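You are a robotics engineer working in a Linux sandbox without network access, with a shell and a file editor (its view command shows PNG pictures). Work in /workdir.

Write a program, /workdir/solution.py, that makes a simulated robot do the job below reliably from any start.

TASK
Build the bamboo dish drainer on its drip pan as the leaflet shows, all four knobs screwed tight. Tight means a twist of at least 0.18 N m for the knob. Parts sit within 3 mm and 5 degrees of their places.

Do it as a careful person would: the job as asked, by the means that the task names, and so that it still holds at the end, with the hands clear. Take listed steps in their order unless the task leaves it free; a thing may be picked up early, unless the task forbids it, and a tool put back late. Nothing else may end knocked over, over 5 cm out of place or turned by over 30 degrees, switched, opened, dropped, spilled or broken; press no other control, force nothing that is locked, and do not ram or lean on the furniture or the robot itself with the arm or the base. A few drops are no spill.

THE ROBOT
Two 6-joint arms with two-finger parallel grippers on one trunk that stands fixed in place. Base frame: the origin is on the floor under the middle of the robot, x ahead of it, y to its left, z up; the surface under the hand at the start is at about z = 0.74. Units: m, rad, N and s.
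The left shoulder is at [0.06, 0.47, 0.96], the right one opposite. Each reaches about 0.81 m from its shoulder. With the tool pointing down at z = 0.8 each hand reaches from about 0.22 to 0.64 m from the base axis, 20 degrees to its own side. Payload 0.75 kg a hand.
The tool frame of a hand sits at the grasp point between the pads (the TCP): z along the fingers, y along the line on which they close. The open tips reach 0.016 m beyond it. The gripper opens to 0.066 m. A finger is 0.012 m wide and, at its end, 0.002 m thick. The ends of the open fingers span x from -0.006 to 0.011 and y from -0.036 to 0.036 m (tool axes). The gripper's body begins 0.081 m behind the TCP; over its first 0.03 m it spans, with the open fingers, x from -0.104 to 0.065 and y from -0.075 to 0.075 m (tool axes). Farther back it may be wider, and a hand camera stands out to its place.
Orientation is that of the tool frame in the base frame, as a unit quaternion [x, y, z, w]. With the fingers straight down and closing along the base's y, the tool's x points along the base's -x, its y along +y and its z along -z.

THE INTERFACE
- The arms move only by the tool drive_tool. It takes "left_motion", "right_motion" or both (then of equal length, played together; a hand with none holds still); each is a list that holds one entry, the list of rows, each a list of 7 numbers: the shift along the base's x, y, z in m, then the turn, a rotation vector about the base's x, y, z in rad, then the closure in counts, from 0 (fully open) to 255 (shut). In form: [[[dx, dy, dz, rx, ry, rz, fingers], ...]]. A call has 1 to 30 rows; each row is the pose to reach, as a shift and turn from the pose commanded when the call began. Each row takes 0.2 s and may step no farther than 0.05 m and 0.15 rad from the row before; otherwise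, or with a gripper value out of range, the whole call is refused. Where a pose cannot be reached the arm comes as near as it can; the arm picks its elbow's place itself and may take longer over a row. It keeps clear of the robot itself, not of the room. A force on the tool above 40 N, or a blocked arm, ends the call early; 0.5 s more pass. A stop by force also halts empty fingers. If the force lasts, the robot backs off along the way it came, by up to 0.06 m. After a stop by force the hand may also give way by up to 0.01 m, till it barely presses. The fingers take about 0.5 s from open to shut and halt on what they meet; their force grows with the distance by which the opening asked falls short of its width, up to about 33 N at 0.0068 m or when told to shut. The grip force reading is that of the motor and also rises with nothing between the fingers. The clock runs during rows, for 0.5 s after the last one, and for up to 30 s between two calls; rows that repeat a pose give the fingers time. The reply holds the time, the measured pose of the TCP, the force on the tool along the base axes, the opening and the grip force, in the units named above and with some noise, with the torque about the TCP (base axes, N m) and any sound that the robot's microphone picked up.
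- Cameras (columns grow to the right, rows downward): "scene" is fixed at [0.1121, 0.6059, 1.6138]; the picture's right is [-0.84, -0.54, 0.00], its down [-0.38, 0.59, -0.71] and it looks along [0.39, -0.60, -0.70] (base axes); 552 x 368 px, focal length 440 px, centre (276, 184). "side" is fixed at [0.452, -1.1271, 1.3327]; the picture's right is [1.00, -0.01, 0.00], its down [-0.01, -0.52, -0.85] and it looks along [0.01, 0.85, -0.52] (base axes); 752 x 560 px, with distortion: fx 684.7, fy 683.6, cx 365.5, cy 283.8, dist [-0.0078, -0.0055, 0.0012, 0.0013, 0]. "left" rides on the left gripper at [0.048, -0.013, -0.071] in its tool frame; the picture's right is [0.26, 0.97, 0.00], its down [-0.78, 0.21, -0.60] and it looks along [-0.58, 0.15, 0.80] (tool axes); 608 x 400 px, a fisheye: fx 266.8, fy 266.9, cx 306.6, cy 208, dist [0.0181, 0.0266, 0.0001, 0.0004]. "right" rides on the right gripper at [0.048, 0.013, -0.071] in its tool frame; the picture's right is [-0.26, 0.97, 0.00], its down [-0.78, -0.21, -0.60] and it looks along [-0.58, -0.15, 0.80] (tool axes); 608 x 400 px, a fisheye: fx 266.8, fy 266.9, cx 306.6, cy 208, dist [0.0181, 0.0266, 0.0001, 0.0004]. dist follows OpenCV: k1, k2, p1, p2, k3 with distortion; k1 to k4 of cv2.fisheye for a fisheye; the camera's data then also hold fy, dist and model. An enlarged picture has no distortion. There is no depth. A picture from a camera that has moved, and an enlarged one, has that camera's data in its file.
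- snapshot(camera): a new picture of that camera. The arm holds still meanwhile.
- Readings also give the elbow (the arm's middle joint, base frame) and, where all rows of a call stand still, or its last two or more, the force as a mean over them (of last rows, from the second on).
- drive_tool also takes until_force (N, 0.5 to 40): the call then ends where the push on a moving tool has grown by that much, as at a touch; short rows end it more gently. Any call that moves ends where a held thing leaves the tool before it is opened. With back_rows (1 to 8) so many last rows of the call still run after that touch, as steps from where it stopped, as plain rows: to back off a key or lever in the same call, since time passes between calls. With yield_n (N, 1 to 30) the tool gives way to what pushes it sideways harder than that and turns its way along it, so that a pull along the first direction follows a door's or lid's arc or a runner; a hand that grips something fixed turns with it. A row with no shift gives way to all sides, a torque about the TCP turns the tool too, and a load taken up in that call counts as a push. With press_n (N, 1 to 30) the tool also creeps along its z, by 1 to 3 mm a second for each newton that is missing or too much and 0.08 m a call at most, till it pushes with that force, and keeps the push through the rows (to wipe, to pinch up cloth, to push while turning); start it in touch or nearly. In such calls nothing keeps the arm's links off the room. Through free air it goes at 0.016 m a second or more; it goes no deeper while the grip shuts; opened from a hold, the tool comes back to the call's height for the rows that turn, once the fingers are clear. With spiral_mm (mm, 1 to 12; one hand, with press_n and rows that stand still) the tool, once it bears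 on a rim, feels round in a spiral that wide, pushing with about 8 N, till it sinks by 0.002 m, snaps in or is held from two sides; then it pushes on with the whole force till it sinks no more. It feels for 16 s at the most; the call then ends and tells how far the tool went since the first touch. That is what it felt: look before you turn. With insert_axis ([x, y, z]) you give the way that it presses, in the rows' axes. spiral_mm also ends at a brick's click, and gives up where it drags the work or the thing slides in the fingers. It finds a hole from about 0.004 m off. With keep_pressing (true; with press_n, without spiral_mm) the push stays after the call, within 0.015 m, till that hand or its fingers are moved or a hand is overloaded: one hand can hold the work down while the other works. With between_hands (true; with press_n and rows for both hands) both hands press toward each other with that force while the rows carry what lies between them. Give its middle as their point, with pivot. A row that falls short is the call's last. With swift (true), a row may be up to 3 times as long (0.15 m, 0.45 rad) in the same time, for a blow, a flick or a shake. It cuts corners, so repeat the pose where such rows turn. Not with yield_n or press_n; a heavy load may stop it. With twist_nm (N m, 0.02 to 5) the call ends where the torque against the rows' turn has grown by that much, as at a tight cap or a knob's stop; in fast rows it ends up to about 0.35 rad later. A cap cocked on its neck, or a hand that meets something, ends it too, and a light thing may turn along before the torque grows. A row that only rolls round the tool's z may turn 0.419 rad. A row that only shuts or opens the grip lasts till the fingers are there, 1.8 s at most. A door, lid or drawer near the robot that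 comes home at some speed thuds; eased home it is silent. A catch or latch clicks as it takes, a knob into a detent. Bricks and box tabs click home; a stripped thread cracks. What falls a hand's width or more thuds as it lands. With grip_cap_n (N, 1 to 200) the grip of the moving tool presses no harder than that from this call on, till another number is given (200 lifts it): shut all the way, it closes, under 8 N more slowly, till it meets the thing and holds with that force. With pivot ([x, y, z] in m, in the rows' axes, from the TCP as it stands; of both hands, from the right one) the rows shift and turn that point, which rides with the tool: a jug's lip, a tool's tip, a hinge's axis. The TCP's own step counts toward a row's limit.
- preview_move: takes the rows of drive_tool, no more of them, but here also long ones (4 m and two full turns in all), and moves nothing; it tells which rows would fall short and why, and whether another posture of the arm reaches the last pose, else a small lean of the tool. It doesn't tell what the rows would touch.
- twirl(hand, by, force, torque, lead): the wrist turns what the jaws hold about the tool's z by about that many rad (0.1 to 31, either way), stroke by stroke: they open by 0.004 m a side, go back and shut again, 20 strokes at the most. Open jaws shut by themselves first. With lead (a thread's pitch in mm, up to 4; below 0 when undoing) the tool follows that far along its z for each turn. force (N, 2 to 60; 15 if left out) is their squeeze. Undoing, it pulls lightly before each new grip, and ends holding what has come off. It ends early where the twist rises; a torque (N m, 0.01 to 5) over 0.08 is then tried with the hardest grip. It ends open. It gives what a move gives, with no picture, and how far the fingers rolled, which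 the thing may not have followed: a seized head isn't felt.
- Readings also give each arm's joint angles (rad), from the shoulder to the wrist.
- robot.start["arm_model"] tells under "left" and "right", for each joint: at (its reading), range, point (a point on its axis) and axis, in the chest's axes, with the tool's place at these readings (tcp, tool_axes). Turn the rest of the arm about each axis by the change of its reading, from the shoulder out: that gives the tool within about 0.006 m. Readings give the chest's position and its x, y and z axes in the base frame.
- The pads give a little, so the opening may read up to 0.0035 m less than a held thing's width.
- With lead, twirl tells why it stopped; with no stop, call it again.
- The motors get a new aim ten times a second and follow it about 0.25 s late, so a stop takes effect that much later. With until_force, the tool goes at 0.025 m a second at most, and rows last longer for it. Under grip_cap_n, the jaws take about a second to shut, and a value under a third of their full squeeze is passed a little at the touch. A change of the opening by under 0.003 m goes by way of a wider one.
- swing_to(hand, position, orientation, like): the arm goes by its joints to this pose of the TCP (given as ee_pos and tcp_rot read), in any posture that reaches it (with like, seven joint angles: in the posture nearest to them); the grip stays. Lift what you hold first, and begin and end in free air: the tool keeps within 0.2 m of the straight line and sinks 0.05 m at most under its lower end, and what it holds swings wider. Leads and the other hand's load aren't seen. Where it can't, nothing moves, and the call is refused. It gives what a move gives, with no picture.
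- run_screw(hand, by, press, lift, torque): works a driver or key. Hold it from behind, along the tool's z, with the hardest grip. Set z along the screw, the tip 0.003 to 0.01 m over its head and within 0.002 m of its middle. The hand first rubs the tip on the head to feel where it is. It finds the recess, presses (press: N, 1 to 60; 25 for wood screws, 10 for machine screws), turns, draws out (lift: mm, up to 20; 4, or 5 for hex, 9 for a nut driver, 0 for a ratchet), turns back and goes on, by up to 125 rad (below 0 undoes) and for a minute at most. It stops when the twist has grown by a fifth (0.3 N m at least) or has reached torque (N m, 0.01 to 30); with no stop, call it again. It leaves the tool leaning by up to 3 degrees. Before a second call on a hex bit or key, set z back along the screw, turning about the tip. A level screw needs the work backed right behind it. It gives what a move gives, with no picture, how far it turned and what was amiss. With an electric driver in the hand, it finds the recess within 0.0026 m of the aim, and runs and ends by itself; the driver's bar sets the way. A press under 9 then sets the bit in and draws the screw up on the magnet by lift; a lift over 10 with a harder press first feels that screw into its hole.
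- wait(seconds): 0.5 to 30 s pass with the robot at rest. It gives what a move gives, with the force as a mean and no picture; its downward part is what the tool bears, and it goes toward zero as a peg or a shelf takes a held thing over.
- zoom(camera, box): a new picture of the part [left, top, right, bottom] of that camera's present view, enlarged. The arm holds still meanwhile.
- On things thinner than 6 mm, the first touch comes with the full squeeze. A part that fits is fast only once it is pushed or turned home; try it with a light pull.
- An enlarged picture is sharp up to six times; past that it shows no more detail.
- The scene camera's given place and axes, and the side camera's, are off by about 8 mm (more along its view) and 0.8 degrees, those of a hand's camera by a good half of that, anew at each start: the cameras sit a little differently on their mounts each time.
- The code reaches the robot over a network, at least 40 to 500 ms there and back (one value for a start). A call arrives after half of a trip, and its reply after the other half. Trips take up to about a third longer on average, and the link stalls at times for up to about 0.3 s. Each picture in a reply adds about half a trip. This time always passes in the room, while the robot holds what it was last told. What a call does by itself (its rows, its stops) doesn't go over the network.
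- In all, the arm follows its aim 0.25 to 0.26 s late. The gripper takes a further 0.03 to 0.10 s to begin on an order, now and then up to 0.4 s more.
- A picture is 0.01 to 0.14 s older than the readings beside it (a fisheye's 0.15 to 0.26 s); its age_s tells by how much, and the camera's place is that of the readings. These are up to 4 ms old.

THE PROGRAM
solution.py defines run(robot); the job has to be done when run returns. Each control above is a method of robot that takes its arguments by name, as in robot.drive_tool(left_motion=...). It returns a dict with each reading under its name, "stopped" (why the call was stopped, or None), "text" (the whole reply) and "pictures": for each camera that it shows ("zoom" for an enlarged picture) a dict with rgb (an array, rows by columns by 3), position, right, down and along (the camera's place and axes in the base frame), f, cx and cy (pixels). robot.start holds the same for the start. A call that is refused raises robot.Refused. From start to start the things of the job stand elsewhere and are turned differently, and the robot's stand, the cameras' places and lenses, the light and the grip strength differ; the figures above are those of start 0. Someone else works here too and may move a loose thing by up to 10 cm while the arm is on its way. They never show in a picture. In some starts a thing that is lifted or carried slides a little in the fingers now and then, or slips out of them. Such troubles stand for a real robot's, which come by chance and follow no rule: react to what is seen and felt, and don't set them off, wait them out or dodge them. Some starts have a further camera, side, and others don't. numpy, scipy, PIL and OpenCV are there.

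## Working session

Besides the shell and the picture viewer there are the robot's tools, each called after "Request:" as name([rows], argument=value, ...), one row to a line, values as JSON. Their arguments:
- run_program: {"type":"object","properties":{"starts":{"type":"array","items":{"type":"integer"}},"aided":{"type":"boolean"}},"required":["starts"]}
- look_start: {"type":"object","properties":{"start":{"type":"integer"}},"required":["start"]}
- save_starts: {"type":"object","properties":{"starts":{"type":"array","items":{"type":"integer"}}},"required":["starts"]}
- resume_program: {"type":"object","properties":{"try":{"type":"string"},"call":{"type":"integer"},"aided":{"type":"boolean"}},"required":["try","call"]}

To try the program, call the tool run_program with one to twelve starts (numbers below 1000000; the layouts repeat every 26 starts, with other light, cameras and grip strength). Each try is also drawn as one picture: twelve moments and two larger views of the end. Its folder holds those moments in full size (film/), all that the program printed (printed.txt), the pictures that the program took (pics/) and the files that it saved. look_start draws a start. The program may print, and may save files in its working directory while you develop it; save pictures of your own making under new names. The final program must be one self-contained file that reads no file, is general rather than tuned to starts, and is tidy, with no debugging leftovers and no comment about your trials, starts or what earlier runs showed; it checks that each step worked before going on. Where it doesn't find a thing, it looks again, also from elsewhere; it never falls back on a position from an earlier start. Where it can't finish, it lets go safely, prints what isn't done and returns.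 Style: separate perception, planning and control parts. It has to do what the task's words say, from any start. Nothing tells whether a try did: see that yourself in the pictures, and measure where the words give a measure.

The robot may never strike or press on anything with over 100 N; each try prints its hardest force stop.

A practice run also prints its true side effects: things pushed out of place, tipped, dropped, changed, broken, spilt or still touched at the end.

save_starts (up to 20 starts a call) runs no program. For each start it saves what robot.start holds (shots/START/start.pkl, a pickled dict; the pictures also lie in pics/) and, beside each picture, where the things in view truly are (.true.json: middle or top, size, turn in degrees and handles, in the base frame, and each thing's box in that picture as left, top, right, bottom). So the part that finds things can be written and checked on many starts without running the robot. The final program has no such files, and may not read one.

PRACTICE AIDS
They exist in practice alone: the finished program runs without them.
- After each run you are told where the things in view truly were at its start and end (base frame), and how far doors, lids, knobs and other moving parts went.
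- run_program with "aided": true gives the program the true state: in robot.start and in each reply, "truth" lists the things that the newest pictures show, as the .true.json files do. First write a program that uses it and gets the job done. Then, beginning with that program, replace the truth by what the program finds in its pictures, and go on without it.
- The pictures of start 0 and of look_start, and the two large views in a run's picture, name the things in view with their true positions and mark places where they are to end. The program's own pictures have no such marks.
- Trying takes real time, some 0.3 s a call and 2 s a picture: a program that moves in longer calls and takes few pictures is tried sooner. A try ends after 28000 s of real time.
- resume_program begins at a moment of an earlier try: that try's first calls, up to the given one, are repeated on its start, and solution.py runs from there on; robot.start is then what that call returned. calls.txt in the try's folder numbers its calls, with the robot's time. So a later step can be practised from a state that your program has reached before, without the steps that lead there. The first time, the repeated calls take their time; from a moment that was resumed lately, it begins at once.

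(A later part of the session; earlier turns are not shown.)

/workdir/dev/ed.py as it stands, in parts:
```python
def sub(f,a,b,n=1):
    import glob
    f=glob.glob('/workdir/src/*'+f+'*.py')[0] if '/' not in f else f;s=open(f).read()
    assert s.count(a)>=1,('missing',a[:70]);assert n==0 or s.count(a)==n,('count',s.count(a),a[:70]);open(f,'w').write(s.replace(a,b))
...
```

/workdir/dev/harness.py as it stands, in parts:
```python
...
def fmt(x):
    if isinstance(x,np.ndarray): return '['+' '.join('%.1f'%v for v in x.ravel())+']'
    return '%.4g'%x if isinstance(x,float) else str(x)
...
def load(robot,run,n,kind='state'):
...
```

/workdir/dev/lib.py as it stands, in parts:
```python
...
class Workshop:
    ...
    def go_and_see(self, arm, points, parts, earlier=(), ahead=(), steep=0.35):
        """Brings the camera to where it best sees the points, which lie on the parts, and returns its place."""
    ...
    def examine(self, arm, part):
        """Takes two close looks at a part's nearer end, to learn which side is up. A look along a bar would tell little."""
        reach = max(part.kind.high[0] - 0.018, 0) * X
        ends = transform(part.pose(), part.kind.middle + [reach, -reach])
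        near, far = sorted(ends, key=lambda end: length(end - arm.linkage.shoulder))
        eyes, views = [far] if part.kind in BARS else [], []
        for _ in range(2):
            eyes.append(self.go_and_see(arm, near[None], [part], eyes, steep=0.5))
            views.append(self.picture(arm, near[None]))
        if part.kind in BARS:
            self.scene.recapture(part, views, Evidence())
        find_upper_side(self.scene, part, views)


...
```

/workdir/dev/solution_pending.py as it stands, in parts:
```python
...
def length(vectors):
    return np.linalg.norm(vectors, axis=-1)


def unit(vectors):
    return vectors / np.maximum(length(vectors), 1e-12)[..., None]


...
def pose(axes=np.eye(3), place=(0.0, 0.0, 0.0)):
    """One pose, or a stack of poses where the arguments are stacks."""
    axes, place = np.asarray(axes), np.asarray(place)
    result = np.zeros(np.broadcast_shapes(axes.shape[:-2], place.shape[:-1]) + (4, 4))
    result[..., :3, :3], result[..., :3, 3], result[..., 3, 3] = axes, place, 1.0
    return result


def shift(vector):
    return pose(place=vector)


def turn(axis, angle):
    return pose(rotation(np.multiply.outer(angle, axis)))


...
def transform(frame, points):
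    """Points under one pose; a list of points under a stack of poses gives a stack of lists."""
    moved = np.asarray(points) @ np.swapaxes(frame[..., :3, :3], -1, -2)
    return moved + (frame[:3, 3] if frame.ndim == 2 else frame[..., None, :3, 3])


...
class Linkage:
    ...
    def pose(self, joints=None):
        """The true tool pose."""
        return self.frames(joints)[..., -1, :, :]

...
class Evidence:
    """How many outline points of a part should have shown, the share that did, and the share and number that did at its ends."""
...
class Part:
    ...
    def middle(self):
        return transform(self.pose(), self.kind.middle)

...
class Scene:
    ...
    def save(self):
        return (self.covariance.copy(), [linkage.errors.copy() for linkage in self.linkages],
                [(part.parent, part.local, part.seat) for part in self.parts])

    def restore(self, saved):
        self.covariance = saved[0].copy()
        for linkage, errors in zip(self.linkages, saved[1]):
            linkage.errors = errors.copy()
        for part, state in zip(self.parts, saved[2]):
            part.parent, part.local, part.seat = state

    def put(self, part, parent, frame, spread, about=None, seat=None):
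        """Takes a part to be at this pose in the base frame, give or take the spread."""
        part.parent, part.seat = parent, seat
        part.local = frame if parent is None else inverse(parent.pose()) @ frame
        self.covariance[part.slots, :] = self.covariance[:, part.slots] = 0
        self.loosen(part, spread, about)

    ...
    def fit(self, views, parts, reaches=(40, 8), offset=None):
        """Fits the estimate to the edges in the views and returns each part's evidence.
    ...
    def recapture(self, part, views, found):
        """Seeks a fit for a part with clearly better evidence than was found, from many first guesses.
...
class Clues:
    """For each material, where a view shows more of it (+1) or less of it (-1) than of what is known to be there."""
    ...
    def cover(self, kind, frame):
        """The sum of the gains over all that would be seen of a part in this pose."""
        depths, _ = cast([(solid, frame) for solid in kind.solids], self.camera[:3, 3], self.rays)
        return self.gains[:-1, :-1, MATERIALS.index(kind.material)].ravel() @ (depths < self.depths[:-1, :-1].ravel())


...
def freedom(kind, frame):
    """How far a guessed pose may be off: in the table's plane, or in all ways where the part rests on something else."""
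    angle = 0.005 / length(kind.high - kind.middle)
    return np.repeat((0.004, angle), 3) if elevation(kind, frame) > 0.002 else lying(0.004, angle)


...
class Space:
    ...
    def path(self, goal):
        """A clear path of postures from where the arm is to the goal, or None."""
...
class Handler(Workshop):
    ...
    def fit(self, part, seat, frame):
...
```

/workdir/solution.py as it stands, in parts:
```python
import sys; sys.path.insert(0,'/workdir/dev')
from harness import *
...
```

Request:
run_program(starts=[273,278,263,284], aided=true)

```text
start 273: the program ran to its end; ended at 153 s after 71 calls; force stops 0; side effects: none; picture: runs/045_start273/film.png
truly, at the start (base frame, m): drip pan middle [0.532, -0.15, 0.753], turned -95.0 degrees; end frame middle [0.546, -0.396, 0.75], turned -90.0 degrees; end frame middle [0.601, -0.571, 0.75], turned -79.0 degrees; slat middle [0.506, 0.026, 0.748], turned 1.0 degrees; slat middle [0.519, 0.063, 0.748], turned -2.0 degrees; slat middle [0.461, 0.112, 0.748], turned -1.0 degrees; slat middle [0.52, 0.153, 0.748], turned -2.0 degrees; slat middle [0.509, 0.212, 0.748], turned -3.0 degrees; four-peg rail middle [0.542, 0.355, 0.747], turned 50.0 degrees; long peg middle [0.348, -0.404, 0.803], turned -94.0 degrees; long peg middle [0.345, -0.446, 0.803], turned -94.0 degrees; long peg middle [0.343, -0.488, 0.803], turned -94.0 degrees; long peg middle [0.34, -0.53, 0.803], turned -94.0 degrees; three-peg rail middle [0.362, -0.132, 0.747], turned -90.0 degrees; short peg middle [0.305, -0.423, 0.786], turned -94.0 degrees; short peg middle [0.302, -0.464, 0.786], turned -94.0 degrees
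truly, at the end (base frame, m): drip pan middle [0.532, -0.15, 0.753], turned -95.0 degrees; end frame middle [0.546, -0.396, 0.75], turned -90.0 degrees; end frame middle [0.601, -0.571, 0.75], turned -79.0 degrees; slat middle [0.506, 0.026, 0.748], turned 1.0 degrees; slat middle [0.519, 0.063, 0.748], turned -2.0 degrees; slat middle [0.461, 0.112, 0.748], turned -1.0 degrees; slat middle [0.52, 0.153, 0.748], turned -2.0 degrees; slat middle [0.509, 0.212, 0.748], turned -3.0 degrees; four-peg rail middle [0.542, 0.355, 0.747], turned 50.0 degrees; long peg middle [0.348, -0.404, 0.803], turned -94.0 degrees; long peg middle [0.345, -0.446, 0.803], turned -94.0 degrees; long peg middle [0.343, -0.488, 0.803], turned -94.0 degrees; long peg middle [0.34, -0.53, 0.803], turned -94.0 degrees; three-peg rail middle [0.362, -0.132, 0.747], turned -90.0 degrees; short peg middle [0.305, -0.423, 0.786], turned -94.0 degrees; short peg middle [0.302, -0.464, 0.786], turned -94.0 degrees

start 278: the program ran to its end; ended at 129 s after 68 calls; force stops 0; side effects: none; picture: runs/045_start278/film.png
truly, at the start (base frame, m): drip pan middle [0.546, -0.16, 0.753], turned -90.0 degrees; end frame middle [0.584, -0.399, 0.75], turned -90.0 degrees; end frame middle [0.59, -0.568, 0.75], turned -79.0 degrees; slat middle [0.621, 0.029, 0.748], turned -4.0 degrees; slat middle [0.579, 0.072, 0.748], turned -1.0 degrees; slat middle [0.595, 0.114, 0.748], turned 4.0 degrees; slat middle [0.559, 0.163, 0.748], turned 1.0 degrees; slat middle [0.559, 0.211, 0.748], turned -6.0 degrees; four-peg rail middle [0.69, 0.317, 0.747], turned -7.0 degrees; long peg middle [0.441, -0.427, 0.803], turned -98.0 degrees; long peg middle [0.436, -0.468,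 0.803], turned -98.0 degrees; long peg middle [0.43, -0.51, 0.803], turned -98.0 degrees; long peg middle [0.425, -0.552, 0.803], turned -98.0 degrees; three-peg rail middle [0.408, -0.15, 0.747], turned -90.0 degrees; short peg middle [0.397, -0.442, 0.786], turned -98.0 degrees; short peg middle [0.391, -0.484, 0.786], turned -98.0 degrees
truly, at the end (base frame, m): drip pan middle [0.546, -0.16, 0.753], turned -90.0 degrees; end frame middle [0.584, -0.399, 0.75], turned -90.0 degrees; end frame middle [0.59, -0.568, 0.75], turned -79.0 degrees; slat middle [0.621, 0.029, 0.748], turned -4.0 degrees; slat middle [0.579, 0.072, 0.748], turned -1.0 degrees; slat middle [0.595, 0.114, 0.748], turned 4.0 degrees; slat middle [0.559, 0.163, 0.748], turned 1.0 degrees; slat middle [0.559, 0.211, 0.748], turned -6.0 degrees; four-peg rail middle [0.69, 0.317, 0.747], turned -7.0 degrees; long peg middle [0.441, -0.427, 0.803], turned -98.0 degrees; long peg middle [0.436, -0.468, 0.803], turned -98.0 degrees; long peg middle [0.43, -0.51, 0.803], turned -98.0 degrees; long peg middle [0.425, -0.552, 0.803], turned -98.0 degrees; three-peg rail middle [0.408, -0.15, 0.747], turned -90.0 degrees; short peg middle [0.397, -0.442, 0.786], turned -98.0 degrees; short peg middle [0.391, -0.484, 0.786], turned -98.0 degrees

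start 263: the program ran to its end; ended at 110 s after 67 calls; force stops 0; side effects: none; picture: runs/045_start263/film.png
truly, at the start (base frame, m): drip pan middle [0.561, -0.089, 0.753], turned -87.0 degrees; end frame middle [0.595, -0.334, 0.75], turned -81.0 degrees; end frame middle [0.613, -0.491, 0.75], turned -86.0 degrees; slat middle [0.536, 0.083, 0.748], turned 1.0 degrees; slat middle [0.582, 0.122, 0.748], turned 3.0 degrees; slat middle [0.55, 0.162, 0.748], turned 0.0 degrees; slat middle [0.629, 0.207, 0.748], turned -3.0 degrees; slat middle [0.55, 0.246, 0.748], turned 0.0 degrees; four-peg rail middle [0.611, 0.433, 0.747], turned 178.0 degrees; long peg middle [0.419, -0.317, 0.803], turned -77.0 degrees; long peg middle [0.428, -0.358, 0.803], turned -77.0 degrees; long peg middle [0.438, -0.399, 0.803], turned -77.0 degrees; long peg middle [0.447, -0.44, 0.803], turned -77.0 degrees; three-peg rail middle [0.398, -0.085, 0.747], turned -90.0 degrees; short peg middle [0.383, -0.347, 0.786], turned -77.0 degrees; short peg middle [0.392, -0.388, 0.786], turned -77.0 degrees
truly, at the end (base frame, m): drip pan middle [0.561, -0.089, 0.753], turned -87.0 degrees; end frame middle [0.595, -0.334, 0.75], turned -81.0 degrees; end frame middle [0.613, -0.491, 0.75], turned -86.0 degrees; slat middle [0.536, 0.083, 0.748], turned 1.0 degrees; slat middle [0.582, 0.122, 0.748], turned 3.0 degrees; slat middle [0.626, 0.169, 0.748], turned 0.0 degrees; slat middle [0.629, 0.207, 0.748], turned -3.0 degrees; slat middle [0.55, 0.246, 0.748], turned 0.0 degrees; four-peg rail middle [0.611, 0.433, 0.747], turned 178.0 degrees; long peg middle [0.419, -0.317, 0.803], turned -77.0 degrees; long peg middle [0.428, -0.358, 0.803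], turned -77.0 degrees; long peg middle [0.438, -0.399, 0.803], turned -77.0 degrees; long peg middle [0.447, -0.44, 0.803], turned -77.0 degrees; three-peg rail middle [0.398, -0.085, 0.747], turned -90.0 degrees; short peg middle [0.383, -0.347, 0.786], turned -77.0 degrees; short peg middle [0.392, -0.388, 0.786], turned -77.0 degrees

start 284: the program ran to its end; ended at 162 s after 69 calls; force stops 0; side effects: none; picture: runs/045_start284/film.png
truly, at the start (base frame, m): drip pan middle [0.63, -0.058, 0.753], turned -93.0 degrees; end frame middle [0.615, -0.283, 0.75], turned -89.0 degrees; end frame middle [0.713, -0.434, 0.75], turned -83.0 degrees; slat middle [0.612, 0.139, 0.748], turned -1.0 degrees; slat middle [0.619, 0.18, 0.748], turned -2.0 degrees; slat middle [0.605, 0.219, 0.748], turned 1.0 degrees; slat middle [0.666, 0.262, 0.748], turned 178.0 degrees; slat middle [0.594, 0.296, 0.748], turned -1.0 degrees; four-peg rail middle [0.598, 0.335, 0.747], turned -1.0 degrees; long peg middle [0.458, -0.255, 0.803], turned -84.0 degrees; long peg middle [0.462, -0.296, 0.803], turned -84.0 degrees; long peg middle [0.466, -0.338, 0.803], turned -84.0 degrees; long peg middle [0.47, -0.38, 0.803], turned -84.0 degrees; three-peg rail middle [0.434, -0.019, 0.747], turned 110.0 degrees; short peg middle [0.418, -0.28, 0.786], turned -84.0 degrees; short peg middle [0.422, -0.321, 0.786], turned -84.0 degrees
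truly, at the end (base frame, m): drip pan middle [0.63, -0.058, 0.753], turned -93.0 degrees; end frame middle [0.615, -0.283, 0.75], turned -89.0 degrees; end frame middle [0.713, -0.434, 0.75], turned -83.0 degrees; slat middle [0.612, 0.139, 0.748], turned -1.0 degrees; slat middle [0.678, 0.195, 0.748], turned -4.0 degrees; slat middle [0.605, 0.219, 0.748], turned 1.0 degrees; slat middle [0.666, 0.262, 0.748], turned 178.0 degrees; slat middle [0.594, 0.296, 0.748], turned -1.0 degrees; four-peg rail middle [0.598, 0.335, 0.747], turned -1.0 degrees; long peg middle [0.458, -0.255, 0.803], turned -84.0 degrees; long peg middle [0.462, -0.296, 0.803], turned -84.0 degrees; long peg middle [0.466, -0.338, 0.803], turned -84.0 degrees; long peg middle [0.47, -0.38, 0.803], turned -84.0 degrees; three-peg rail middle [0.434, -0.019, 0.747], turned 110.0 degrees; short peg middle [0.418, -0.28, 0.786], turned -84.0 degrees; short peg middle [0.422, -0.321, 0.786], turned -84.0 degrees
```

```bash
cd /workdir && cp dev/solution_pending.py solution.py && cat > dev/v1.py <<'EOF'
import sys; sys.path.insert(0,'/workdir/dev')
from harness import *
lib.TRACE=lambda *a:None
for f in sorted(glob.glob('/workdir/runs/045_*/exam_*.pkl')):
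    run=f.split('/')[-2];n=int(f.split('_')[-1][:-4])
    job,(name,part,views,eyes,near)=load(None,run,n,'exam');scene=job.scene
    p0=part.middle()
    scene.recapture(part,views,Evidence())
    kind,frame,saved,trials=part.kind,part.pose(),scene.save(),[]
    moved=length(part.middle()-p0)
    part.local=None
    clues=[Clues(v,scene) for v in views]
    for roll in np.arange(4)*np.pi/2:
        rolled=frame@shift(kind.middle)@turn(X,roll)@shift(-kind.middle)
        drop=transform(rolled,kind.corners)[:,2].min()-transform(frame,kind.corners)[:,2].min()
        scene.put(part,None,shift(-drop*Z)@rolled,freedom(kind,frame)/2)
        e=scene.fit(views,[part],(40,12,6))[part]
        trials.append((e.share,sum(c.cover(kind,part.pose()) for c in clues),part.pose()))
        scene.restore(saved)
    most=max(1000,*(c for _,c,_ in trials))
    cr=[s+4*c/most+.025*F[2,2] for s,c,F in trials]
    print(run[-3:],n,name,'mv %.0f'%(moved*1e3),'up %.0f'%frame[2,2],'share',' '.join('%2.0f'%(t[0]*100) for t in trials),'cover',' '.join('%3.0f'%(t[1]/most*100) for t in trials),'margin %.2f'%(cr[0]-max(cr[1:])),*[fmt(unit(frame[:3,:3].T@(e-near))) for e in eyes])
EOF
cd dev && time python3 v1.py
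```

```text
263 38 A mv 1 up 1 share 84 61 78 58 cover 100  83  97  85 margin 0.22 [-0.1 0.1 1.0] [0.2 -0.8 0.6]
263 40 B mv 4 up 1 share 93 36 76 71 cover 100  79  89  60 margin 0.65 [0.2 -0.8 0.6] [0.2 -0.8 0.6]
263 44 A mv 1 up 1 share 100 56 83 61 cover 100  80  97  90 margin 0.36 [0.2 -0.2 1.0] [0.1 -0.3 1.0]
263 47 B mv 1 up 1 share 99 63 82 75 cover 100  82  96  89 margin 0.37 [0.1 -0.3 1.0] [0.0 -0.7 0.7]
263 51 A mv 0 up 1 share  0  0  0  0 cover -874 -945 -860 -937 margin -0.50 [0.0 0.3 1.0] [-0.2 -0.4 0.9]
263 54 B mv 0 up 1 share  0  0  0  0 cover -881 -955 -869 -947 margin -0.45 [-0.2 -0.4 0.9] [0.0 0.3 1.0]
263 58 A mv 1 up 1 share 97 63 90 65 cover 100  83  98  81 margin 0.21 [0.2 -0.0 1.0] [-0.1 -0.6 0.8]
263 61 B mv 0 up 1 share 96 57 86 69 cover 100  86  97  87 margin 0.28 [-0.1 -0.6 0.8] [0.4 0.2 0.9]
263 63 A mv 1 up 1 share 100 32 99 51 cover 100  26  99  76 margin 0.09 [0.1 -0.0 1.0] [0.1 -0.0 1.0]
263 66 B mv 0 up 1 share 100 53 94 54 cover 100  81  98  79 margin 0.20 [0.1 -0.0 1.0] [0.4 0.3 0.9]
273 38 A mv 1 up 1 share 93 54 89 58 cover 100  85  98  85 margin 0.18 [0.2 -0.3 0.9] [-0.2 0.1 1.0]
273 41 B mv 0 up 1 share 94 60 88 68 cover 100  84  98  84 margin 0.18 [-0.2 0.1 1.0] [0.5 -0.6 0.7]
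273 45 A mv 0 up 1 share 95 64 88 76 cover 100  82  95  86 margin 0.30 [-0.1 -0.5 0.9] [-0.2 0.2 1.0]
273 48 B mv 0 up 1 share 99 63 89 56 cover 100  85  95  83 margin 0.34 [-0.2 0.2 1.0] [0.3 -0.7 0.6]
273 52 A mv 1 up 1 share 100 56 89 67 cover 100  84  97  84 margin 0.27 [0.2 -0.1 1.0] [-0.2 -0.6 0.8]
273 55 B mv 1 up 1 share 99 57 90 67 cover 100  83  97  84 margin 0.26 [-0.2 -0.6 0.8] [0.2 -0.1 1.0]
273 59 A mv 1 up 1 share 97 60 83 69 cover 100  89  96  86 margin 0.33 [-0.1 0.4 0.9] [-0.0 -0.6 0.8]
273 63 B mv 0 up 1 share 94 86 81 78 cover 100  87  96  83 margin 0.34 [-0.0 -0.6 0.8] [-0.1 0.5 0.9]
273 67 A mv 1 up 1 share 85 45 89 48 cover 100  82  96  80 margin 0.19 [0.0 0.2 1.0] [-0.5 -0.2 0.9]
273 70 B mv 1 up 1 share 99 32 94 47 cover 100  78  97  80 margin 0.24 [-0.5 -0.2 0.9] [0.8 0.1 0.6]
278 37 A mv 1 up 1 share 91 38 84 33 cover 100  79  99  79 margin 0.16 [-0.1 -0.1 1.0] [-0.1 -0.1 1.0]
278 40 B mv 1 up 1 share 98 56 83 48 cover 100  81  98  81 margin 0.29 [-0.1 -0.1 1.0] [0.3 -0.8 0.6]
278 44 A mv 0 up 1 share 100 46 98 50 cover 100  27  98  79 margin 0.14 [0.2 -0.1 1.0] [0.2 -0.1 1.0]
278 47 B mv 0 up 1 share 96 63 89 68 cover 100  84  97  81 margin 0.25 [0.2 -0.1 1.0] [-0.1 -0.7 0.7]
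278 51 A mv 1 up 1 share 87 62 73 75 cover 100  87  96  87 margin 0.34 [0.0 0.2 1.0] [0.2 -0.7 0.7]
278 54 B mv 1 up 1 share 99 63 90 72 cover 100  86  99  83 margin 0.20 [0.2 -0.7 0.7] [-0.3 -0.1 0.9]
278 57 A mv 0 up 1 share 97 53 84 60 cover 100  77  96  87 margin 0.33 [0.1 -0.3 1.0] [0.1 -0.3 1.0]
278 61 B mv 0 up 1 share 85 53 78 59 cover 100  79  96  83 margin 0.29 [0.1 -0.3 1.0] [0.5 0.2 0.8]
278 64 A mv 0 up 1 share 99 33 100 57 cover 100  20  99  79 margin 0.06 [-0.1 0.0 1.0] [-0.1 0.0 1.0]
278 67 B mv 0 up 1 share 97 55 93 58 cover 100  76  97  81 margin 0.19 [-0.1 0.0 1.0] [0.5 -0.4 0.8]
284 38 A mv 0 up 1 share 95 68 89 58 cover 100  84  98  85 margin 0.19 [0.2 -0.1 1.0] [0.2 -0.5 0.8]
284 40 B mv 1 up 1 share 92 74 81 96 cover 100  81  98  99 margin 0.05 [0.2 -0.5 0.8] [0.2 -0.5 0.8]
284 44 A mv 0 up 1 share 100 49 98 50 cover 100  77  98  78 margin 0.16 [-0.0 -0.2 1.0] [0.2 -0.0 1.0]
284 47 B mv 0 up 1 share 96 59 84 51 cover 100  80  98  79 margin 0.24 [0.2 -0.0 1.0] [0.2 -0.8 0.5]
284 51 A mv 0 up 1 share 83 47 83 51 cover 100  81  98  80 margin 0.12 [-0.0 0.1 1.0] [-0.1 -0.3 1.0]
284 54 B mv 1 up 1 share 98 53 81 55 cover 100  89  99  89 margin 0.29 [-0.1 -0.3 1.0] [0.0 0.5 0.9]
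284 58 A mv 0 up 1 share 94 70 82 66 cover 100  88  96  90 margin 0.33 [0.1 -0.4 0.9] [-0.1 0.6 0.8]
284 61 B mv 1 up 1 share 98 82 84 85 cover 100  89  97  90 margin 0.31 [-0.1 0.6 0.8] [0.1 -0.5 0.8]
284 65 A mv 1 up 1 share 94 57 74 65 cover 100  89  96  87 margin 0.40 [-0.2 0.4 0.9] [0.0 -0.6 0.8]
284 68 B mv 1 up 1 share 94 58 75 66 cover 100  90  96  87 margin 0.40 [0.0 -0.6 0.8] [-0.2 0.4 0.9]
real	0m30.742s
user	0m29.679s
sys	0m0.210s
```

```bash
cd /workdir && cat dev/ed.py && cd dev && python3 - <<'EOF'
from ed import *
sub('h_workshop','''        """Takes two close looks at a part's nearer end, to learn which side is up. A look along a bar would tell little."""''',
'''        """Takes two close looks at a part's nearer end, to learn which side is up.

        The first counts double, to set the second well apart from it. A look along a bar would tell little.
        """''')
sub('h_workshop','''            eyes.append(self.go_and_see(arm, near[None], [part], eyes, steep=0.5))''','''            eyes += 2 * [self.go_and_see(arm, near[None], [part], eyes, steep=0.5)]''')
EOF
cd .. && cat src/f_grasps.py
```

```text
def sub(f,a,b,n=1):
    import glob
    f=glob.glob('/workdir/src/*'+f+'*.py')[0] if '/' not in f else f;s=open(f).read()
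    assert s.count(a)>=1,('missing',a[:70]);assert n==0 or s.count(a)==n,('count',s.count(a),a[:70]);open(f,'w').write(s.replace(a,b))
def between(f,a,b,new):
    """replace from a up to (not including) b; b=None: to the end"""
    import glob
    f=glob.glob('/workdir/src/*'+f+'*.py')[0] if '/' not in f else f;s=open(f).read();assert s.count(a)==1,(s.count(a),a)
    i=s.index(a);j=len(s) if b is None else s.index(b,i+len(a));open(f,'w').write(s[:i]+new+s[j:])
# ======================================================================================
# Planning: grasps
# ======================================================================================

OPENING = 0.012
APPROACH = 0.045


def grasps_at(point, facing, depth, width, tilts, cost=0.0):
    """(tool pose, width, cost) of grasps about a point, given in millimetres.

    Untilted, they come down the z axis of facing and close along its y axis; the tips reach depth below the point.
    """
    result = []
    for tilt, flip in itertools.product(np.radians(tilts), (0, np.pi)):
        beyond = np.clip((depth - 4.5 * abs(np.sin(tilt))) / max(np.cos(tilt), 0.1), 0, depth) * MM
        tool = (shift(np.array(point) * MM) @ facing @ turn(Y, np.pi + tilt) @ turn(Z, flip)
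                @ shift([-FINGER_MIDDLE, 0, beyond - FINGER_TIP]))
        result.append((tool, width * MM, cost + tilt ** 2))
    return result


class Grasps:
    """Ways to hold a part: for each, the tool's poses in the part's frame, one for each of the part's spins."""

    def __init__(self, spins, grasps):
        tools, self.widths, self.costs = map(np.array, zip(*grasps))
        self.tools = spins @ tools[:, None]

    @cached_property
    def balls(self):
        return np.concatenate([transform(tools, hand_balls(width + OPENING)[0])
                               for tools, width in zip(self.tools, self.widths)])

    @cached_property
    def mutual_room(self):
        return self.leave_room(self)

    def leave_room(self, others):
        """Which of these grasps leave room for which of the others, by a second hand."""
        radii = hand_balls(0)[1]
        free = np.ones((len(self.balls), len(others.balls)), bool)
        for a, b in itertools.product(range(len(radii)), repeat=2):
            free &= cdist(self.balls[:, a], others.balls[:, b]) > 1.3 * (radii[a] + radii[b])
        return free


def bar_grasps(width, height):
    result = []
    for x, quarter in itertools.product(range(0, 91, 30), range(4)):
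        across, down = (height, width) if quarter % 2 else (width, height)
        result += grasps_at((x, 0, height / 2), turn(X, quarter * np.pi / 2), down / 2 - 2.5, across,
                            range(-36, 37, 12), (x / 80) ** 2)
    return result


def frame_grasps():
    result = []
    for roll in (-12, 0, 12):
        result += grasps_at((SOCKET_Y, 0, 70), turn(Z, np.radians(90 + roll)), 8 - abs(roll) / 6, 20,
                            (-60, -52, -45, 45, 52, 60), abs(roll) / 12)
    for x, side in itertools.product((15, 45), (-1, 1)):
        result += grasps_at((x, 0, 43), turn(X, side * np.pi / 2), 7, 20.5, range(-36, 37, 12), x / 100)
    return result


def peg_grasps(height):
    return (grasps_at((0, 0, height - 22), np.eye(4), 8, 13, (0, 15, 30))
            + grasps_at((0, 0, height - 22), np.eye(4), 4.6, 13, (45, 55, 65, 90))
            + grasps_at((0, 0, 22), np.eye(4), 4.6, 13, (90, 120), 0.5))


def knob_grasps():
    return (grasps_at((0, 0, 8), np.eye(4), 5, 27.8, (0, 18, 36, 45))
            + grasps_at((0, 0, 7), turn(X, np.pi), 5, 27.8, (0, 18, 36, 45)))


GRASPS = {kind: Grasps(kind.spins, grasps) for kind, grasps in (
    (FRAME, frame_grasps()), (SLAT, bar_grasps(12, 16)), (LONG_RAIL, bar_grasps(22, 14)),
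    (SHORT_RAIL, bar_grasps(22, 14)), (KNOB, knob_grasps()), (LONG_PEG, peg_grasps(113)), (SHORT_PEG, peg_grasps(78)))}


def hand_is_clear(relief, tools, width, allowance=0.0):
    points = hand_cloud(width + OPENING)
    wide = (points[:, 2] < -0.06).astype(int)
    return np.concatenate([relief.clearance(transform(some, points), wide)
                           for some in np.array_split(tools, len(tools) // 500 + 1)]) > -allowance


def strain(linkage, tools, allowance=0.0):
    """A cost for working at these tool poses, which grows near the joints' limits and is infinite out of reach."""
    costs = np.full(tools.shape[:-2], np.inf)
    near = length(tools[..., :3, 3] - WRIST_TO_TOOL * tools[..., :3, 2] - linkage.shoulder) < 0.61
    near &= tools[..., 2, 2] < 0.1
    slack = np.minimum(linkage.slack(tools[near]), linkage.slack(shift(APPROACH * Z) @ tools[near]))
    costs[near] = np.where(slack > -allowance, 0.6 * np.exp(-np.maximum(slack, 0) / 0.12), np.inf)
    return costs


def grasp_costs(linkage, relief, frames, grasps, lenient=False):
    """The cost of each grasp and spin on a part in each of the poses, infinite where it can't be made."""
    tools = frames[:, None, None] @ grasps.tools
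    costs = strain(linkage, tools, 0.045 * lenient)
    for width in np.unique(grasps.widths):
        chosen = np.isfinite(costs) & (grasps.widths == width)[:, None]
        costs[chosen] += np.where(hand_is_clear(relief, tools[chosen], width, 0.0025 * lenient), 0, np.inf)
    return costs + grasps.costs[:, None] / 2


def unfit_to_seat(kind, grasps):
    """A finger under a part would hook it as the hand rises, and a knob's seat must be in reach of an upright hand."""
    tools = grasps.tools[:, 0]
    return np.where((abs(tools[:, 2, 1]) > 0.35) | (tools[:, 2, 2] > -0.99) & (kind is KNOB), np.inf, 0)[:, None]


def least(costs, mishaps=0):
    """The least of an array of costs, and its index. Mishaps add some chance, so that a bad choice isn't repeated."""
    costs = costs + np.random.default_rng(mishaps).uniform(0.2, 0.6, costs.shape) * min(mishaps, 4)
    return (costs.min(), np.unravel_index(costs.argmin(), costs.shape)) if costs.size else (np.inf, None)


# ======================================================================================
# Planning: how a part gets to its goal
# ======================================================================================

REGRASP_COST, HANDOVER_COST, SLIDE_COST, CLEARING_COST = 2.0, 2.0, 2.5, 1.0


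@dataclass
class Hold:
    """A hand's grasp: the tool's pose in the part's frame, and the width between the fingers."""
    linkage: Linkage
    tool: np.ndarray
    width: float


@dataclass
class Leg:
    """Where a held part is carried next: to one of the goals, to the other hand's hold, or else onto the table."""
    cost: float
    frame: np.ndarray = None
    goal: int = None
    taker: Hold = None


def on_table(scene, points, margin):
    low, high = scene.table
    return ((points[..., :2] > low + margin) & (points[..., :2] < high - (0, margin))).all((-1, -2))


def table_spots(scene, relief, kind, count=160):
    """Poses in which a part can be put aside."""
    low, high = scene.table
    frames = flat_pose(*(scattered(60000) * (*(high - low), 2 * np.pi) + (*low, 0)).T) @ kind.rests[0]
    frames = frames[on_table(scene, transform(frames, kind.bounds), 0.035)]
    for points in (kind.samples[:8], kind.cloud[::2]):
        shadows = transform(frames, points) * (1, 1, 0) + (TABLE + 0.007) * Z
        frames = frames[relief.clearance(shadows, 1) > 0][:10 * count]
    return frames[:count]


def rail_spots(scene, kind):
    """Poses in which a knob can wait on a fitted rail for the other hand."""
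    rails = [part for part in scene.parts if part.seat and part.kind in RAILS and kind is KNOB]
    return np.reshape([scene.pan.pose() @ shift([x * MM, rail.local[1, 3], DECK * MM])
                       for rail in rails for x in range(-70, 71, 10)], (-1, 4, 4))


def meeting_poses(scene, kind):
    """Poses above the table, midway between the arms, in which a part can change hands."""
    cube = pose(Rotation.create_group("O").as_matrix())
    turns = np.concatenate([turn(axis, np.pi / 4) @ cube for axis in (0 * X, X, Y, Z)]) @ shift(-kind.middle)
    x = max(scene.table[0, 0] + 0.09, 0.38)
    return np.concatenate([shift([x, 0, TABLE + height]) @ turns for height in (0.17, 0.28)])


class Router:
    """Finds the cheapest way of a part to one of its goal poses: in one grasp, or regrasped on the table or in the air."""

    def __init__(self, scene, part, goals, fees, seating):
        self.scene, self.part, self.goals, self.seating = scene, part, goals, seating
        self.fees = np.reshape(fees, (-1, 1, 1))
        self.grasps = GRASPS[part.kind]
        self.relief = Relief(scene.solids([part]) + scene.fixtures)
        self.to_go = {linkage: self.goal_costs(linkage, self.grasps).min((0, 2), initial=np.inf)
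                      for linkage in scene.linkages}
        self.spots = self.meetings = self.from_spots = self.from_meetings = None

    def goal_costs(self, linkage, grasps, lenient=False):
        costs = grasp_costs(linkage, self.relief, self.goals, grasps, lenient) + self.fees
        return costs + unfit_to_seat(self.part.kind, grasps) if self.seating else costs

    def allow_regrasps(self):
        hands, kind = self.scene.linkages, self.part.kind
        self.spots = np.concatenate([table_spots(self.scene, self.relief, kind), rail_spots(self.scene, kind)])
        self.meetings = meeting_poses(self.scene, kind)
        at_spots, at_meetings = ({hand: grasp_costs(hand, self.relief, frames, self.grasps) for hand in hands}
                                 for frames in (self.spots, self.meetings))
        for _ in range(3):
            self.from_spots = REGRASP_COST + length((self.spots[:, :3, 3] - self.part.middle()) * (0.7, 0.7, 3)) + np.min(
                [(at_spots[hand].min(2) + self.to_go[hand]).min(1) for hand in hands], 0)
            self.from_meetings = {hand: at_meetings[hand] + self.to_go[hand][:, None] + HANDOVER_COST
                                  + self.meetings[:, 2, 3, None, None] - TABLE for hand in hands}
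            for hand in hands:
                by_table = (at_spots[hand].min(2) + self.from_spots[:, None]).min(0, initial=np.inf)
                by_air = (at_meetings[hand] + self.takeovers(hand, self.grasps, self.grasps.mutual_room)).min((0, 2))
                self.to_go[hand] = np.min([self.to_go[hand], by_table, by_air], 0)

    def takeovers(self, giver, grasps, room):
        """For each meeting and grasp of the giver, the least cost from there on for the other hand."""
        onward = self.from_meetings[self.scene.other(giver)].reshape(len(self.meetings), -1)
        costs = [np.where(room[:, np.isfinite(row)], row[np.isfinite(row)], np.inf).min(1, initial=np.inf)
                 for row in onward]
        return np.reshape(costs, (-1, *grasps.tools.shape[:2]))

    def pick(self, lenient):
        """The cost of the whole way, and the hold with which it begins."""
        best = np.inf, None
        for linkage in self.scene.linkages:
            costs = grasp_costs(linkage, self.relief, self.part.pose()[None], self.grasps, lenient)[0]
            cost, index = least(costs + self.to_go[linkage][:, None], self.part.mishaps)
            if cost < best[0]:
                best = cost, Hold(linkage, self.grasps.tools[index], self.grasps.widths[index[0]])
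        return best

    def leg(self):
        """The next leg for the part as it now sits in the hand."""
        hand, spins, mishaps = self.part.parent, self.part.kind.spins, self.part.mishaps
        held = Grasps(spins, [(inverse(self.part.local), hand.gap + 0.0015, 0)])
        cost, index = least(self.goal_costs(hand, held, True), mishaps)
        if np.isfinite(cost):
            return Leg(cost, self.goals[index[0]] @ spins[index[2]], goal=index[0])
        if self.spots is None:
            self.allow_regrasps()
        best = Leg(np.inf)
        at_spots, at_meetings = (grasp_costs(hand, self.relief, frames, held, True) for frames in (self.spots, self.meetings))
        cost, index = least(at_spots + self.from_spots[:, None, None], mishaps)
        if cost < best.cost:
            best = Leg(cost, self.spots[index[0]] @ spins[index[2]])
        room, taker = held.leave_room(self.grasps), self.scene.other(hand)
        cost, index = least(at_meetings + self.takeovers(hand, held, room), mishaps)
        if cost < best.cost:
            onward = self.from_meetings[taker][index[0]]
            _, grasp = least(np.where(room[index[2]].reshape(onward.shape), onward, np.inf))
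            hold = Hold(taker, inverse(spins[index[2]]) @ self.grasps.tools[grasp], self.grasps.widths[grasp[0]])
            best = Leg(cost, self.meetings[index[0]] @ spins[index[2]], taker=hold)
        return best


@dataclass
class Fitting:
    """A part on its way into a seat; local is its ideal pose on the pan."""
    scene: Scene
    part: Part
    seat: Seat
    local: np.ndarray

    @classmethod
    def of_seated(cls, scene, part):
        return cls(scene, part, part.seat, part.ideal())

    def goal(self):
        """Where the part must go to mate with the bearing parts as they truly stand."""
        base = levelled(self.scene.pan.pose())
        keys = transform(base @ self.local, self.seat.keys) + self.seat.entry * Z
        bearers = [part for part in self.scene.parts if part.seat and part.kind is self.seat.bearer]
        mates = keys.copy()
        for mate in mates if bearers else ():
            bearer = min(bearers, key=lambda part: length(part.middle() - mate))
            mate[:2] = transform(bearer.pose() @ inverse(base @ bearer.ideal()), mate)[:2]
        yaw = np.cross(unit(keys[-1] - keys[0]), unit(mates[-1] - mates[0]))[2]
        return displaced(base @ self.local, np.r_[(mates - keys).mean(0), yaw * Z])

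    def tool(self, height):
        return shift(height * Z) @ self.goal() @ inverse(self.part.local)

    def mates(self):
        return transform(self.goal(), self.seat.keys) + self.seat.entry * Z

    def offsets(self):
        return transform(self.part.pose(), self.seat.keys) - transform(self.goal(), self.seat.keys)

    def is_feasible(self):
        linkage, tool = self.part.parent, self.tool(self.depth())[None]
        relief = Relief(self.scene.solids([self.part]))
        return np.isfinite(strain(linkage, tool, 0.1)[0]) and hand_is_clear(relief, tool, linkage.gap, 0.004)[0]

    def depth(self):
        """How high above its place the part is due to rest: a knob goes no farther than its thread until it is turned."""
        return THREAD * MM * (self.part.kind is KNOB and not self.part.tight)

    def has_entered(self):
        offsets = self.offsets()
        heights = offsets[:, 2] - self.depth()
        return (heights.min() < 0.0025 and heights.max() < max(self.seat.entry - self.depth(), 0.005) / 2
                and length(offsets[:, :2].mean(0)) < 0.0035)

    def is_home(self):
        offsets = self.offsets()
        if self.depth():
            return length(offsets[0, :2]) < 0.005 and -0.004 < offsets[0, 2] < self.seat.entry + 0.003
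        return (-0.004 < offsets[:, 2].min() and offsets[:, 2].max() < 0.0024
                and length(offsets[:, :2]).max() < 0.004 and length(self.part.pose()[:2, 2]) < 0.15)

    def area(self):
        """Points that span what a picture of the fitting should show."""
        around = np.array(box((-0.03, 0.03), (-0.03, 0.03), (-0.04, 0)))
        return np.vstack([transform(self.part.pose(), self.part.kind.bounds), *(mate + around for mate in self.mates())])


def screwing_tool(fitting, linkage, is_snug=False):
    """The upright tool over a knob's stud, its tips just clear of the rail and its wrist wound right back.

    The middle of the pads lies beside the wrist's axis; the short, hard last stroke needs the knob right between them.
    """
    height = FINGER_TIP + 0.0035 + 0.8 * np.clip(fitting.offsets()[0, 2], 0, THREAD * MM)
    joints = linkage.solve(pose(rotation(np.pi * Y), fitting.goal()[:3, 3] + height * Z))
    return linkage.pose(np.r_[joints[:5], JOINT_LOW[5]]) @ shift(-FINGER_MIDDLE * (1 if is_snug else 0.6) * X)


def screwing_hand(scene, knob):
    """The hand that best reaches a knob on its stud, or None."""
    costs = [strain(linkage, pose(rotation(np.pi * Y), knob.middle() + 0.012 * Z) @ KNOB.spins, 0.1).min()
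             for linkage in scene.linkages]
    return scene.linkages[np.argmin(costs)] if np.isfinite(min(costs)) else None


def seating_router(scene, part, seats):
    """Goals of the wrong kind cost infinitely much."""
    goals = scene.pan.pose() @ np.array([seat.local for seat in seats])
    return Router(scene, part, goals, [0 if seat.kind is part.kind else np.inf for seat in seats], True)


def rack_before(kind, station):
    """Roomy solids for what will stand on the pan by the time that a kind of part is due."""
    seats, margin = LEAFLET[0] + LEAFLET[2] * kind.is_round, box((-12, 12), (-12, 12), (0, 0))
    return [(Solid(seat.kind.bounds / MM + margin, "table"), station @ seat.local) for seat in seats]


def clearing_router(scene, part, sweep):
    """Routes a part out of the pan's way to where it is easily picked up, and if it can out of the pan's later way."""
    tray = Solid(box((-165, 165), (-135, 135), (0, 2)), "steel")
    rack = rack_before(part.kind, sweep[-1] if len(sweep) else scene.pan.pose())
    relief = Relief(scene.solids([part]) + scene.fixtures + [(tray, frame) for frame in sweep] + rack)
    goals, grasps = table_spots(scene, relief, part.kind, 300), GRASPS[part.kind]
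    awkward = np.minimum(unfit_to_seat(part.kind, grasps), REGRASP_COST)
    fetching = np.min([grasp_costs(hand, relief, goals, grasps) + awkward for hand in scene.linkages], (0, 2, 3))
    points = transform(goals, part.kind.cloud[::4])
    in_strip = ((points[..., 0] < scene.table[0, 0] + 0.27) & (abs(points[..., 1]) < 0.25)).any(1)
    sides = [np.sign(each.middle()[1]) for each in scene.located() if each.kind is part.kind is KNOB and each is not part]
    crowded = np.sign(goals[:, 1, 3]) * sum(sides) > 0
    return Router(scene, part, goals, fetching + in_strip + crowded + length(goals[:, :3, 3] - part.middle()), False)


def best_pick(routers):
    """Of several parts' routers the one with the cheapest way, with its first hold; None where there is no way."""
    for regrasping, lenient in ((False, False), (True, False), (False, True)):
        ranked = []
        for router in routers:
            if regrasping:
                router.allow_regrasps()
            ranked.append((*router.pick(lenient), router))
            if regrasping and ranked[-1][0] < 2 * HANDOVER_COST:
                break
        cost, hold, router = min(ranked, key=lambda item: item[0], default=(np.inf, None, None))
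        if np.isfinite(cost):
            return router, hold
    return None


# ======================================================================================
# Planning: where the pan should stand
# ======================================================================================

# How far from its shoulder a hand reaches pointing straight down, and how far out the table's friction acts on the pan.
UPRIGHT_REACH, FRICTION_RADIUS = 0.578, 0.125


@dataclass
class Slide:
    """A move of the pan over the table: the hold on it, and its poses on the way."""
    hold: Hold
    sweep: np.ndarray

    def blockers(self, scene):
        return [part for part, blocks in obstructions(scene, self.sweep[None]).items() if blocks[0]]


def pan_grasps(scene):
    """Ways to hold the pan: by its rim, by a socket or by a rail."""
    grasps, tilts = [], range(-48, 49, 12)
    for side in (-1, 1):
        for x in range(-75, 76, 25):
            grasps += grasps_at((x, side * 107.5, 10), np.eye(4), 4, 4, tilts)
        for y in range(-50, 51, 25):
            grasps += grasps_at((side * 137.5, y, 10), turn(Z, np.pi / 2), 4, 4, tilts)
    for x, y, facing in itertools.product(ENDS, SIDES, KNOB.spins):
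        grasps += grasps_at((x, y, 21), facing, 6, 30, (0, 20, 36), 0.3)
    for rail, x in itertools.product(scene.parts, range(-80, 81, 40)):
        if rail.seat and rail.kind in RAILS:
            grasps += grasps_at((x, rail.local[1, 3] / MM, DECK - 7), np.eye(4), 7, 22, tilts)
    return Grasps(np.eye(4)[None], grasps)


def clear_on_pan(scene, local, grasps):
    """The tool's poses in the pan's frame for the grasps on a part there, and which of them have room."""
    relief = Relief([(solid, part.pose()) for part in scene.group(scene.pan) for solid in part.kind.solids][5:])
    tools = local @ grasps.tools
    return tools, np.array([hand_is_clear(relief, scene.pan.pose() @ spins, width)
                            for spins, width in zip(tools, grasps.widths)])


def work_costs(scene, stations, seats, parts):
    """Roughly what it costs to fill each of the seats with the pan at each of the stations."""
    result = np.full((len(seats), len(stations)), np.inf)
    for linkage, kind in itertools.product(scene.linkages, {seat.kind for seat in seats}):
        grasps = GRASPS[kind]
        fetching = np.full(len(grasps.costs), HANDOVER_COST + 0.8)
        for part in (part for part in parts if part.kind is kind):
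            relief = Relief(scene.solids([part]))
            fetching = np.minimum(fetching, grasp_costs(linkage, relief, part.pose()[None], grasps)[0].min(1))
        base = (fetching + grasps.costs / 2)[:, None] + unfit_to_seat(kind, grasps) + np.zeros(len(kind.spins))
        for row, seat in zip(result, seats):
            if seat.kind is kind:
                tools, clear = clear_on_pan(scene, seat.local, grasps)
                clear &= np.isfinite(base) & (tools[..., 2, 2] < -0.3)
                costs = strain(linkage, stations[:, None] @ tools[clear], -0.04) + base[clear]
                np.minimum(row, costs.min(1, initial=np.inf), out=row)
    return result


def touches_pan(frames, part, margin):
    """For a stack of the pan's poses, whether it comes within the margin of the part."""
    points = transform(inverse(frames), transform(part.pose(), part.kind.cloud[::3]))
    return (abs(points[..., :2]) < PAN.high[:2] + margin).all(-1).any(-1)


def strays(scene):
    """Loose parts that lie on or against the pan, or on other parts."""
    return [part for part in scene.parts if part.kind in GRASPS and part.parent in (None, scene.pan) and not part.seat
            and (elevation(part.kind, part.pose()) > 0.005 or touches_pan(scene.pan.pose(), part, 0))]


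def claim_seats(scene):
    """A loose part that is found sitting in a vacant seat has that seat."""
    for part in strays(scene):
        local = inverse(scene.pan.pose()) @ part.pose()
        for seat in itertools.chain(*LEAFLET):
            is_vacant = seat.kind is part.kind and all(each.seat is not seat for each in scene.parts)
            if is_vacant and Fitting(scene, part, seat, seat.nearest(local)).is_home():
                scene.put(part, scene.pan, part.pose(), lying(0.001, 0.01), seat=seat)


def picking_tools(scene, part, ignored=()):
    """The tool poses in which some hand can pick a part up."""
    relief, grasps = Relief(scene.solids([part, *ignored]) + scene.fixtures), GRASPS[part.kind]
    costs = np.min([grasp_costs(hand, relief, part.pose()[None], grasps)[0] for hand in scene.linkages], 0)
    return part.pose() @ grasps.tools[np.isfinite(costs)]


def hems_in(scene, stations, part):
    """For each of the pan's poses, whether the rack will leave no room to pick a part up by the time it is due."""
    here, tools = scene.pan.pose(), picking_tools(scene, part, scene.group(scene.pan))
    relief = Relief(rack_before(part.kind, here))
    result = np.full(len(stations), len(tools) > 0)
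    for tool in tools:
        result[result] = ~hand_is_clear(relief, here @ inverse(stations[result]) @ tool, GRASPS[part.kind].widths[0])
    return result


def obstructions(scene, sweeps):
    """For each part that lies on the table, whether it is in the way of each of the pan's sweeps."""
    return {part: touches_pan(sweeps[:, 1:], part, 0.006).any(1) | touches_pan(sweeps[:, -1], part, 0.015)
            | hems_in(scene, sweeps[:, -1], part) for part in scene.lying() if part.kind in GRASPS}


def knob_costs(scene, stations):
    """A cost for each knob still to be tightened that an upright hand can't reach at a station, or only just."""
    done = [part.seat for part in scene.parts if part.tight]
    studs = np.reshape([seat.local[:3, 3] for step in LEAFLET for seat in step if seat.kind is KNOB and seat not in done], (-1, 3))
    far = np.min([length(transform(stations, studs)[..., :2] - hand.base()[:2, 3]) for hand in scene.linkages], 0)
    return np.interp(far - UPRIGHT_REACH, (-0.02, -0.01, -0.003, 0, 0.1), (0, 0.3, 1.2, 10, 15)).sum(1)


def overhangs(scene, stations):
    """Whether the pan sticks out over the table's near edge by more than its rim's lip."""
    return transform(stations, PAN.corners)[..., 0].min(-1) < scene.table[0, 0] - 0.01


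def plan_slide(scene, seats, parts, home_yaw, immovable, forced):
    """The slide that best serves the seats and the knobs, or None where the pan had better stay or can't be moved."""
    here = scene.pan.pose()
    start = np.array([*here[:2, 3], home_yaw + wrap(heading(here) - home_yaw)])
    stations = []
    for yaw in home_yaw + np.radians(range(-15, 16, 3)):
        nearest = scene.table[0, 0] - 0.003 - transform(turn(Z, yaw), PAN.corners)[:, 0].min()
        stations += itertools.product(nearest + np.array([0, 0.03, 0.08]), np.arange(-0.21, 0.22, 0.015), [yaw])
    stations = np.array([start] + stations)
    sweeps = flat_pose(*np.linspace(start, stations, 9).T)
    ways = length((stations - start) * (1, 1, FRICTION_RADIUS))
    usable = ~touches_pan(sweeps[:, 2:], scene.block, 0.015).any(1) & (ways > 0.012)
    usable[0] = True
    sweeps, moves, ways = sweeps[usable], stations[usable] - start, ways[usable]

    grasps = pan_grasps(scene)
    tools, clear = clear_on_pan(scene, np.eye(4), grasps)
    tools, widths, fees = tools[clear], grasps.widths[clear[:, 0]], grasps.costs[clear[:, 0]]
    x, y = ((here @ tools)[:, :2, 3] - start[:2]).T
    swivel = abs(moves @ np.array([y, -x, np.full(len(x), FRICTION_RADIUS ** 2)])) / FRICTION_RADIUS ** 2
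    holding = np.array([[strain(linkage, ends[:, None] @ tools).max(0) for linkage in scene.linkages] for ends in sweeps[:, ::8]])
    holding += (fees + 3 * swivel)[:, None]
    moving = SLIDE_COST + 2 * ways
    for part, blocks in obstructions(scene, sweeps).items():
        moving[blocks] += CLEARING_COST * (50 if part in immovable or not len(picking_tools(scene, part)) else 1)
    work = work_costs(scene, sweeps[:, -1], seats, parts)
    staying = knob_costs(scene, sweeps[:, -1]) + np.minimum(work, SLIDE_COST + HANDOVER_COST).sum(0)
    staying += (sweeps[:, -1, 1, 3] / 0.09) ** 2 + 3 * SLIDE_COST * overhangs(scene, sweeps[:, -1])
    moving[~np.isfinite(work).any(0) | (ways == 0)] = np.inf
    relief = Relief(scene.solids(scene.group(scene.pan) + [part for part in scene.lying() if part.kind in GRASPS]))
    for _ in range(300):
        cost, (station, hand, grasp) = least(holding + (moving + staying)[:, None, None], scene.pan.mishaps)
        if cost >= (np.inf if forced else staying[0]):
            break
        if hand_is_clear(relief, sweeps[station] @ tools[grasp], widths[grasp]).all():
            return Slide(Hold(scene.linkages[hand], tools[grasp], widths[grasp]), sweeps[station])
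        holding[..., grasp] = np.inf
    return None
```

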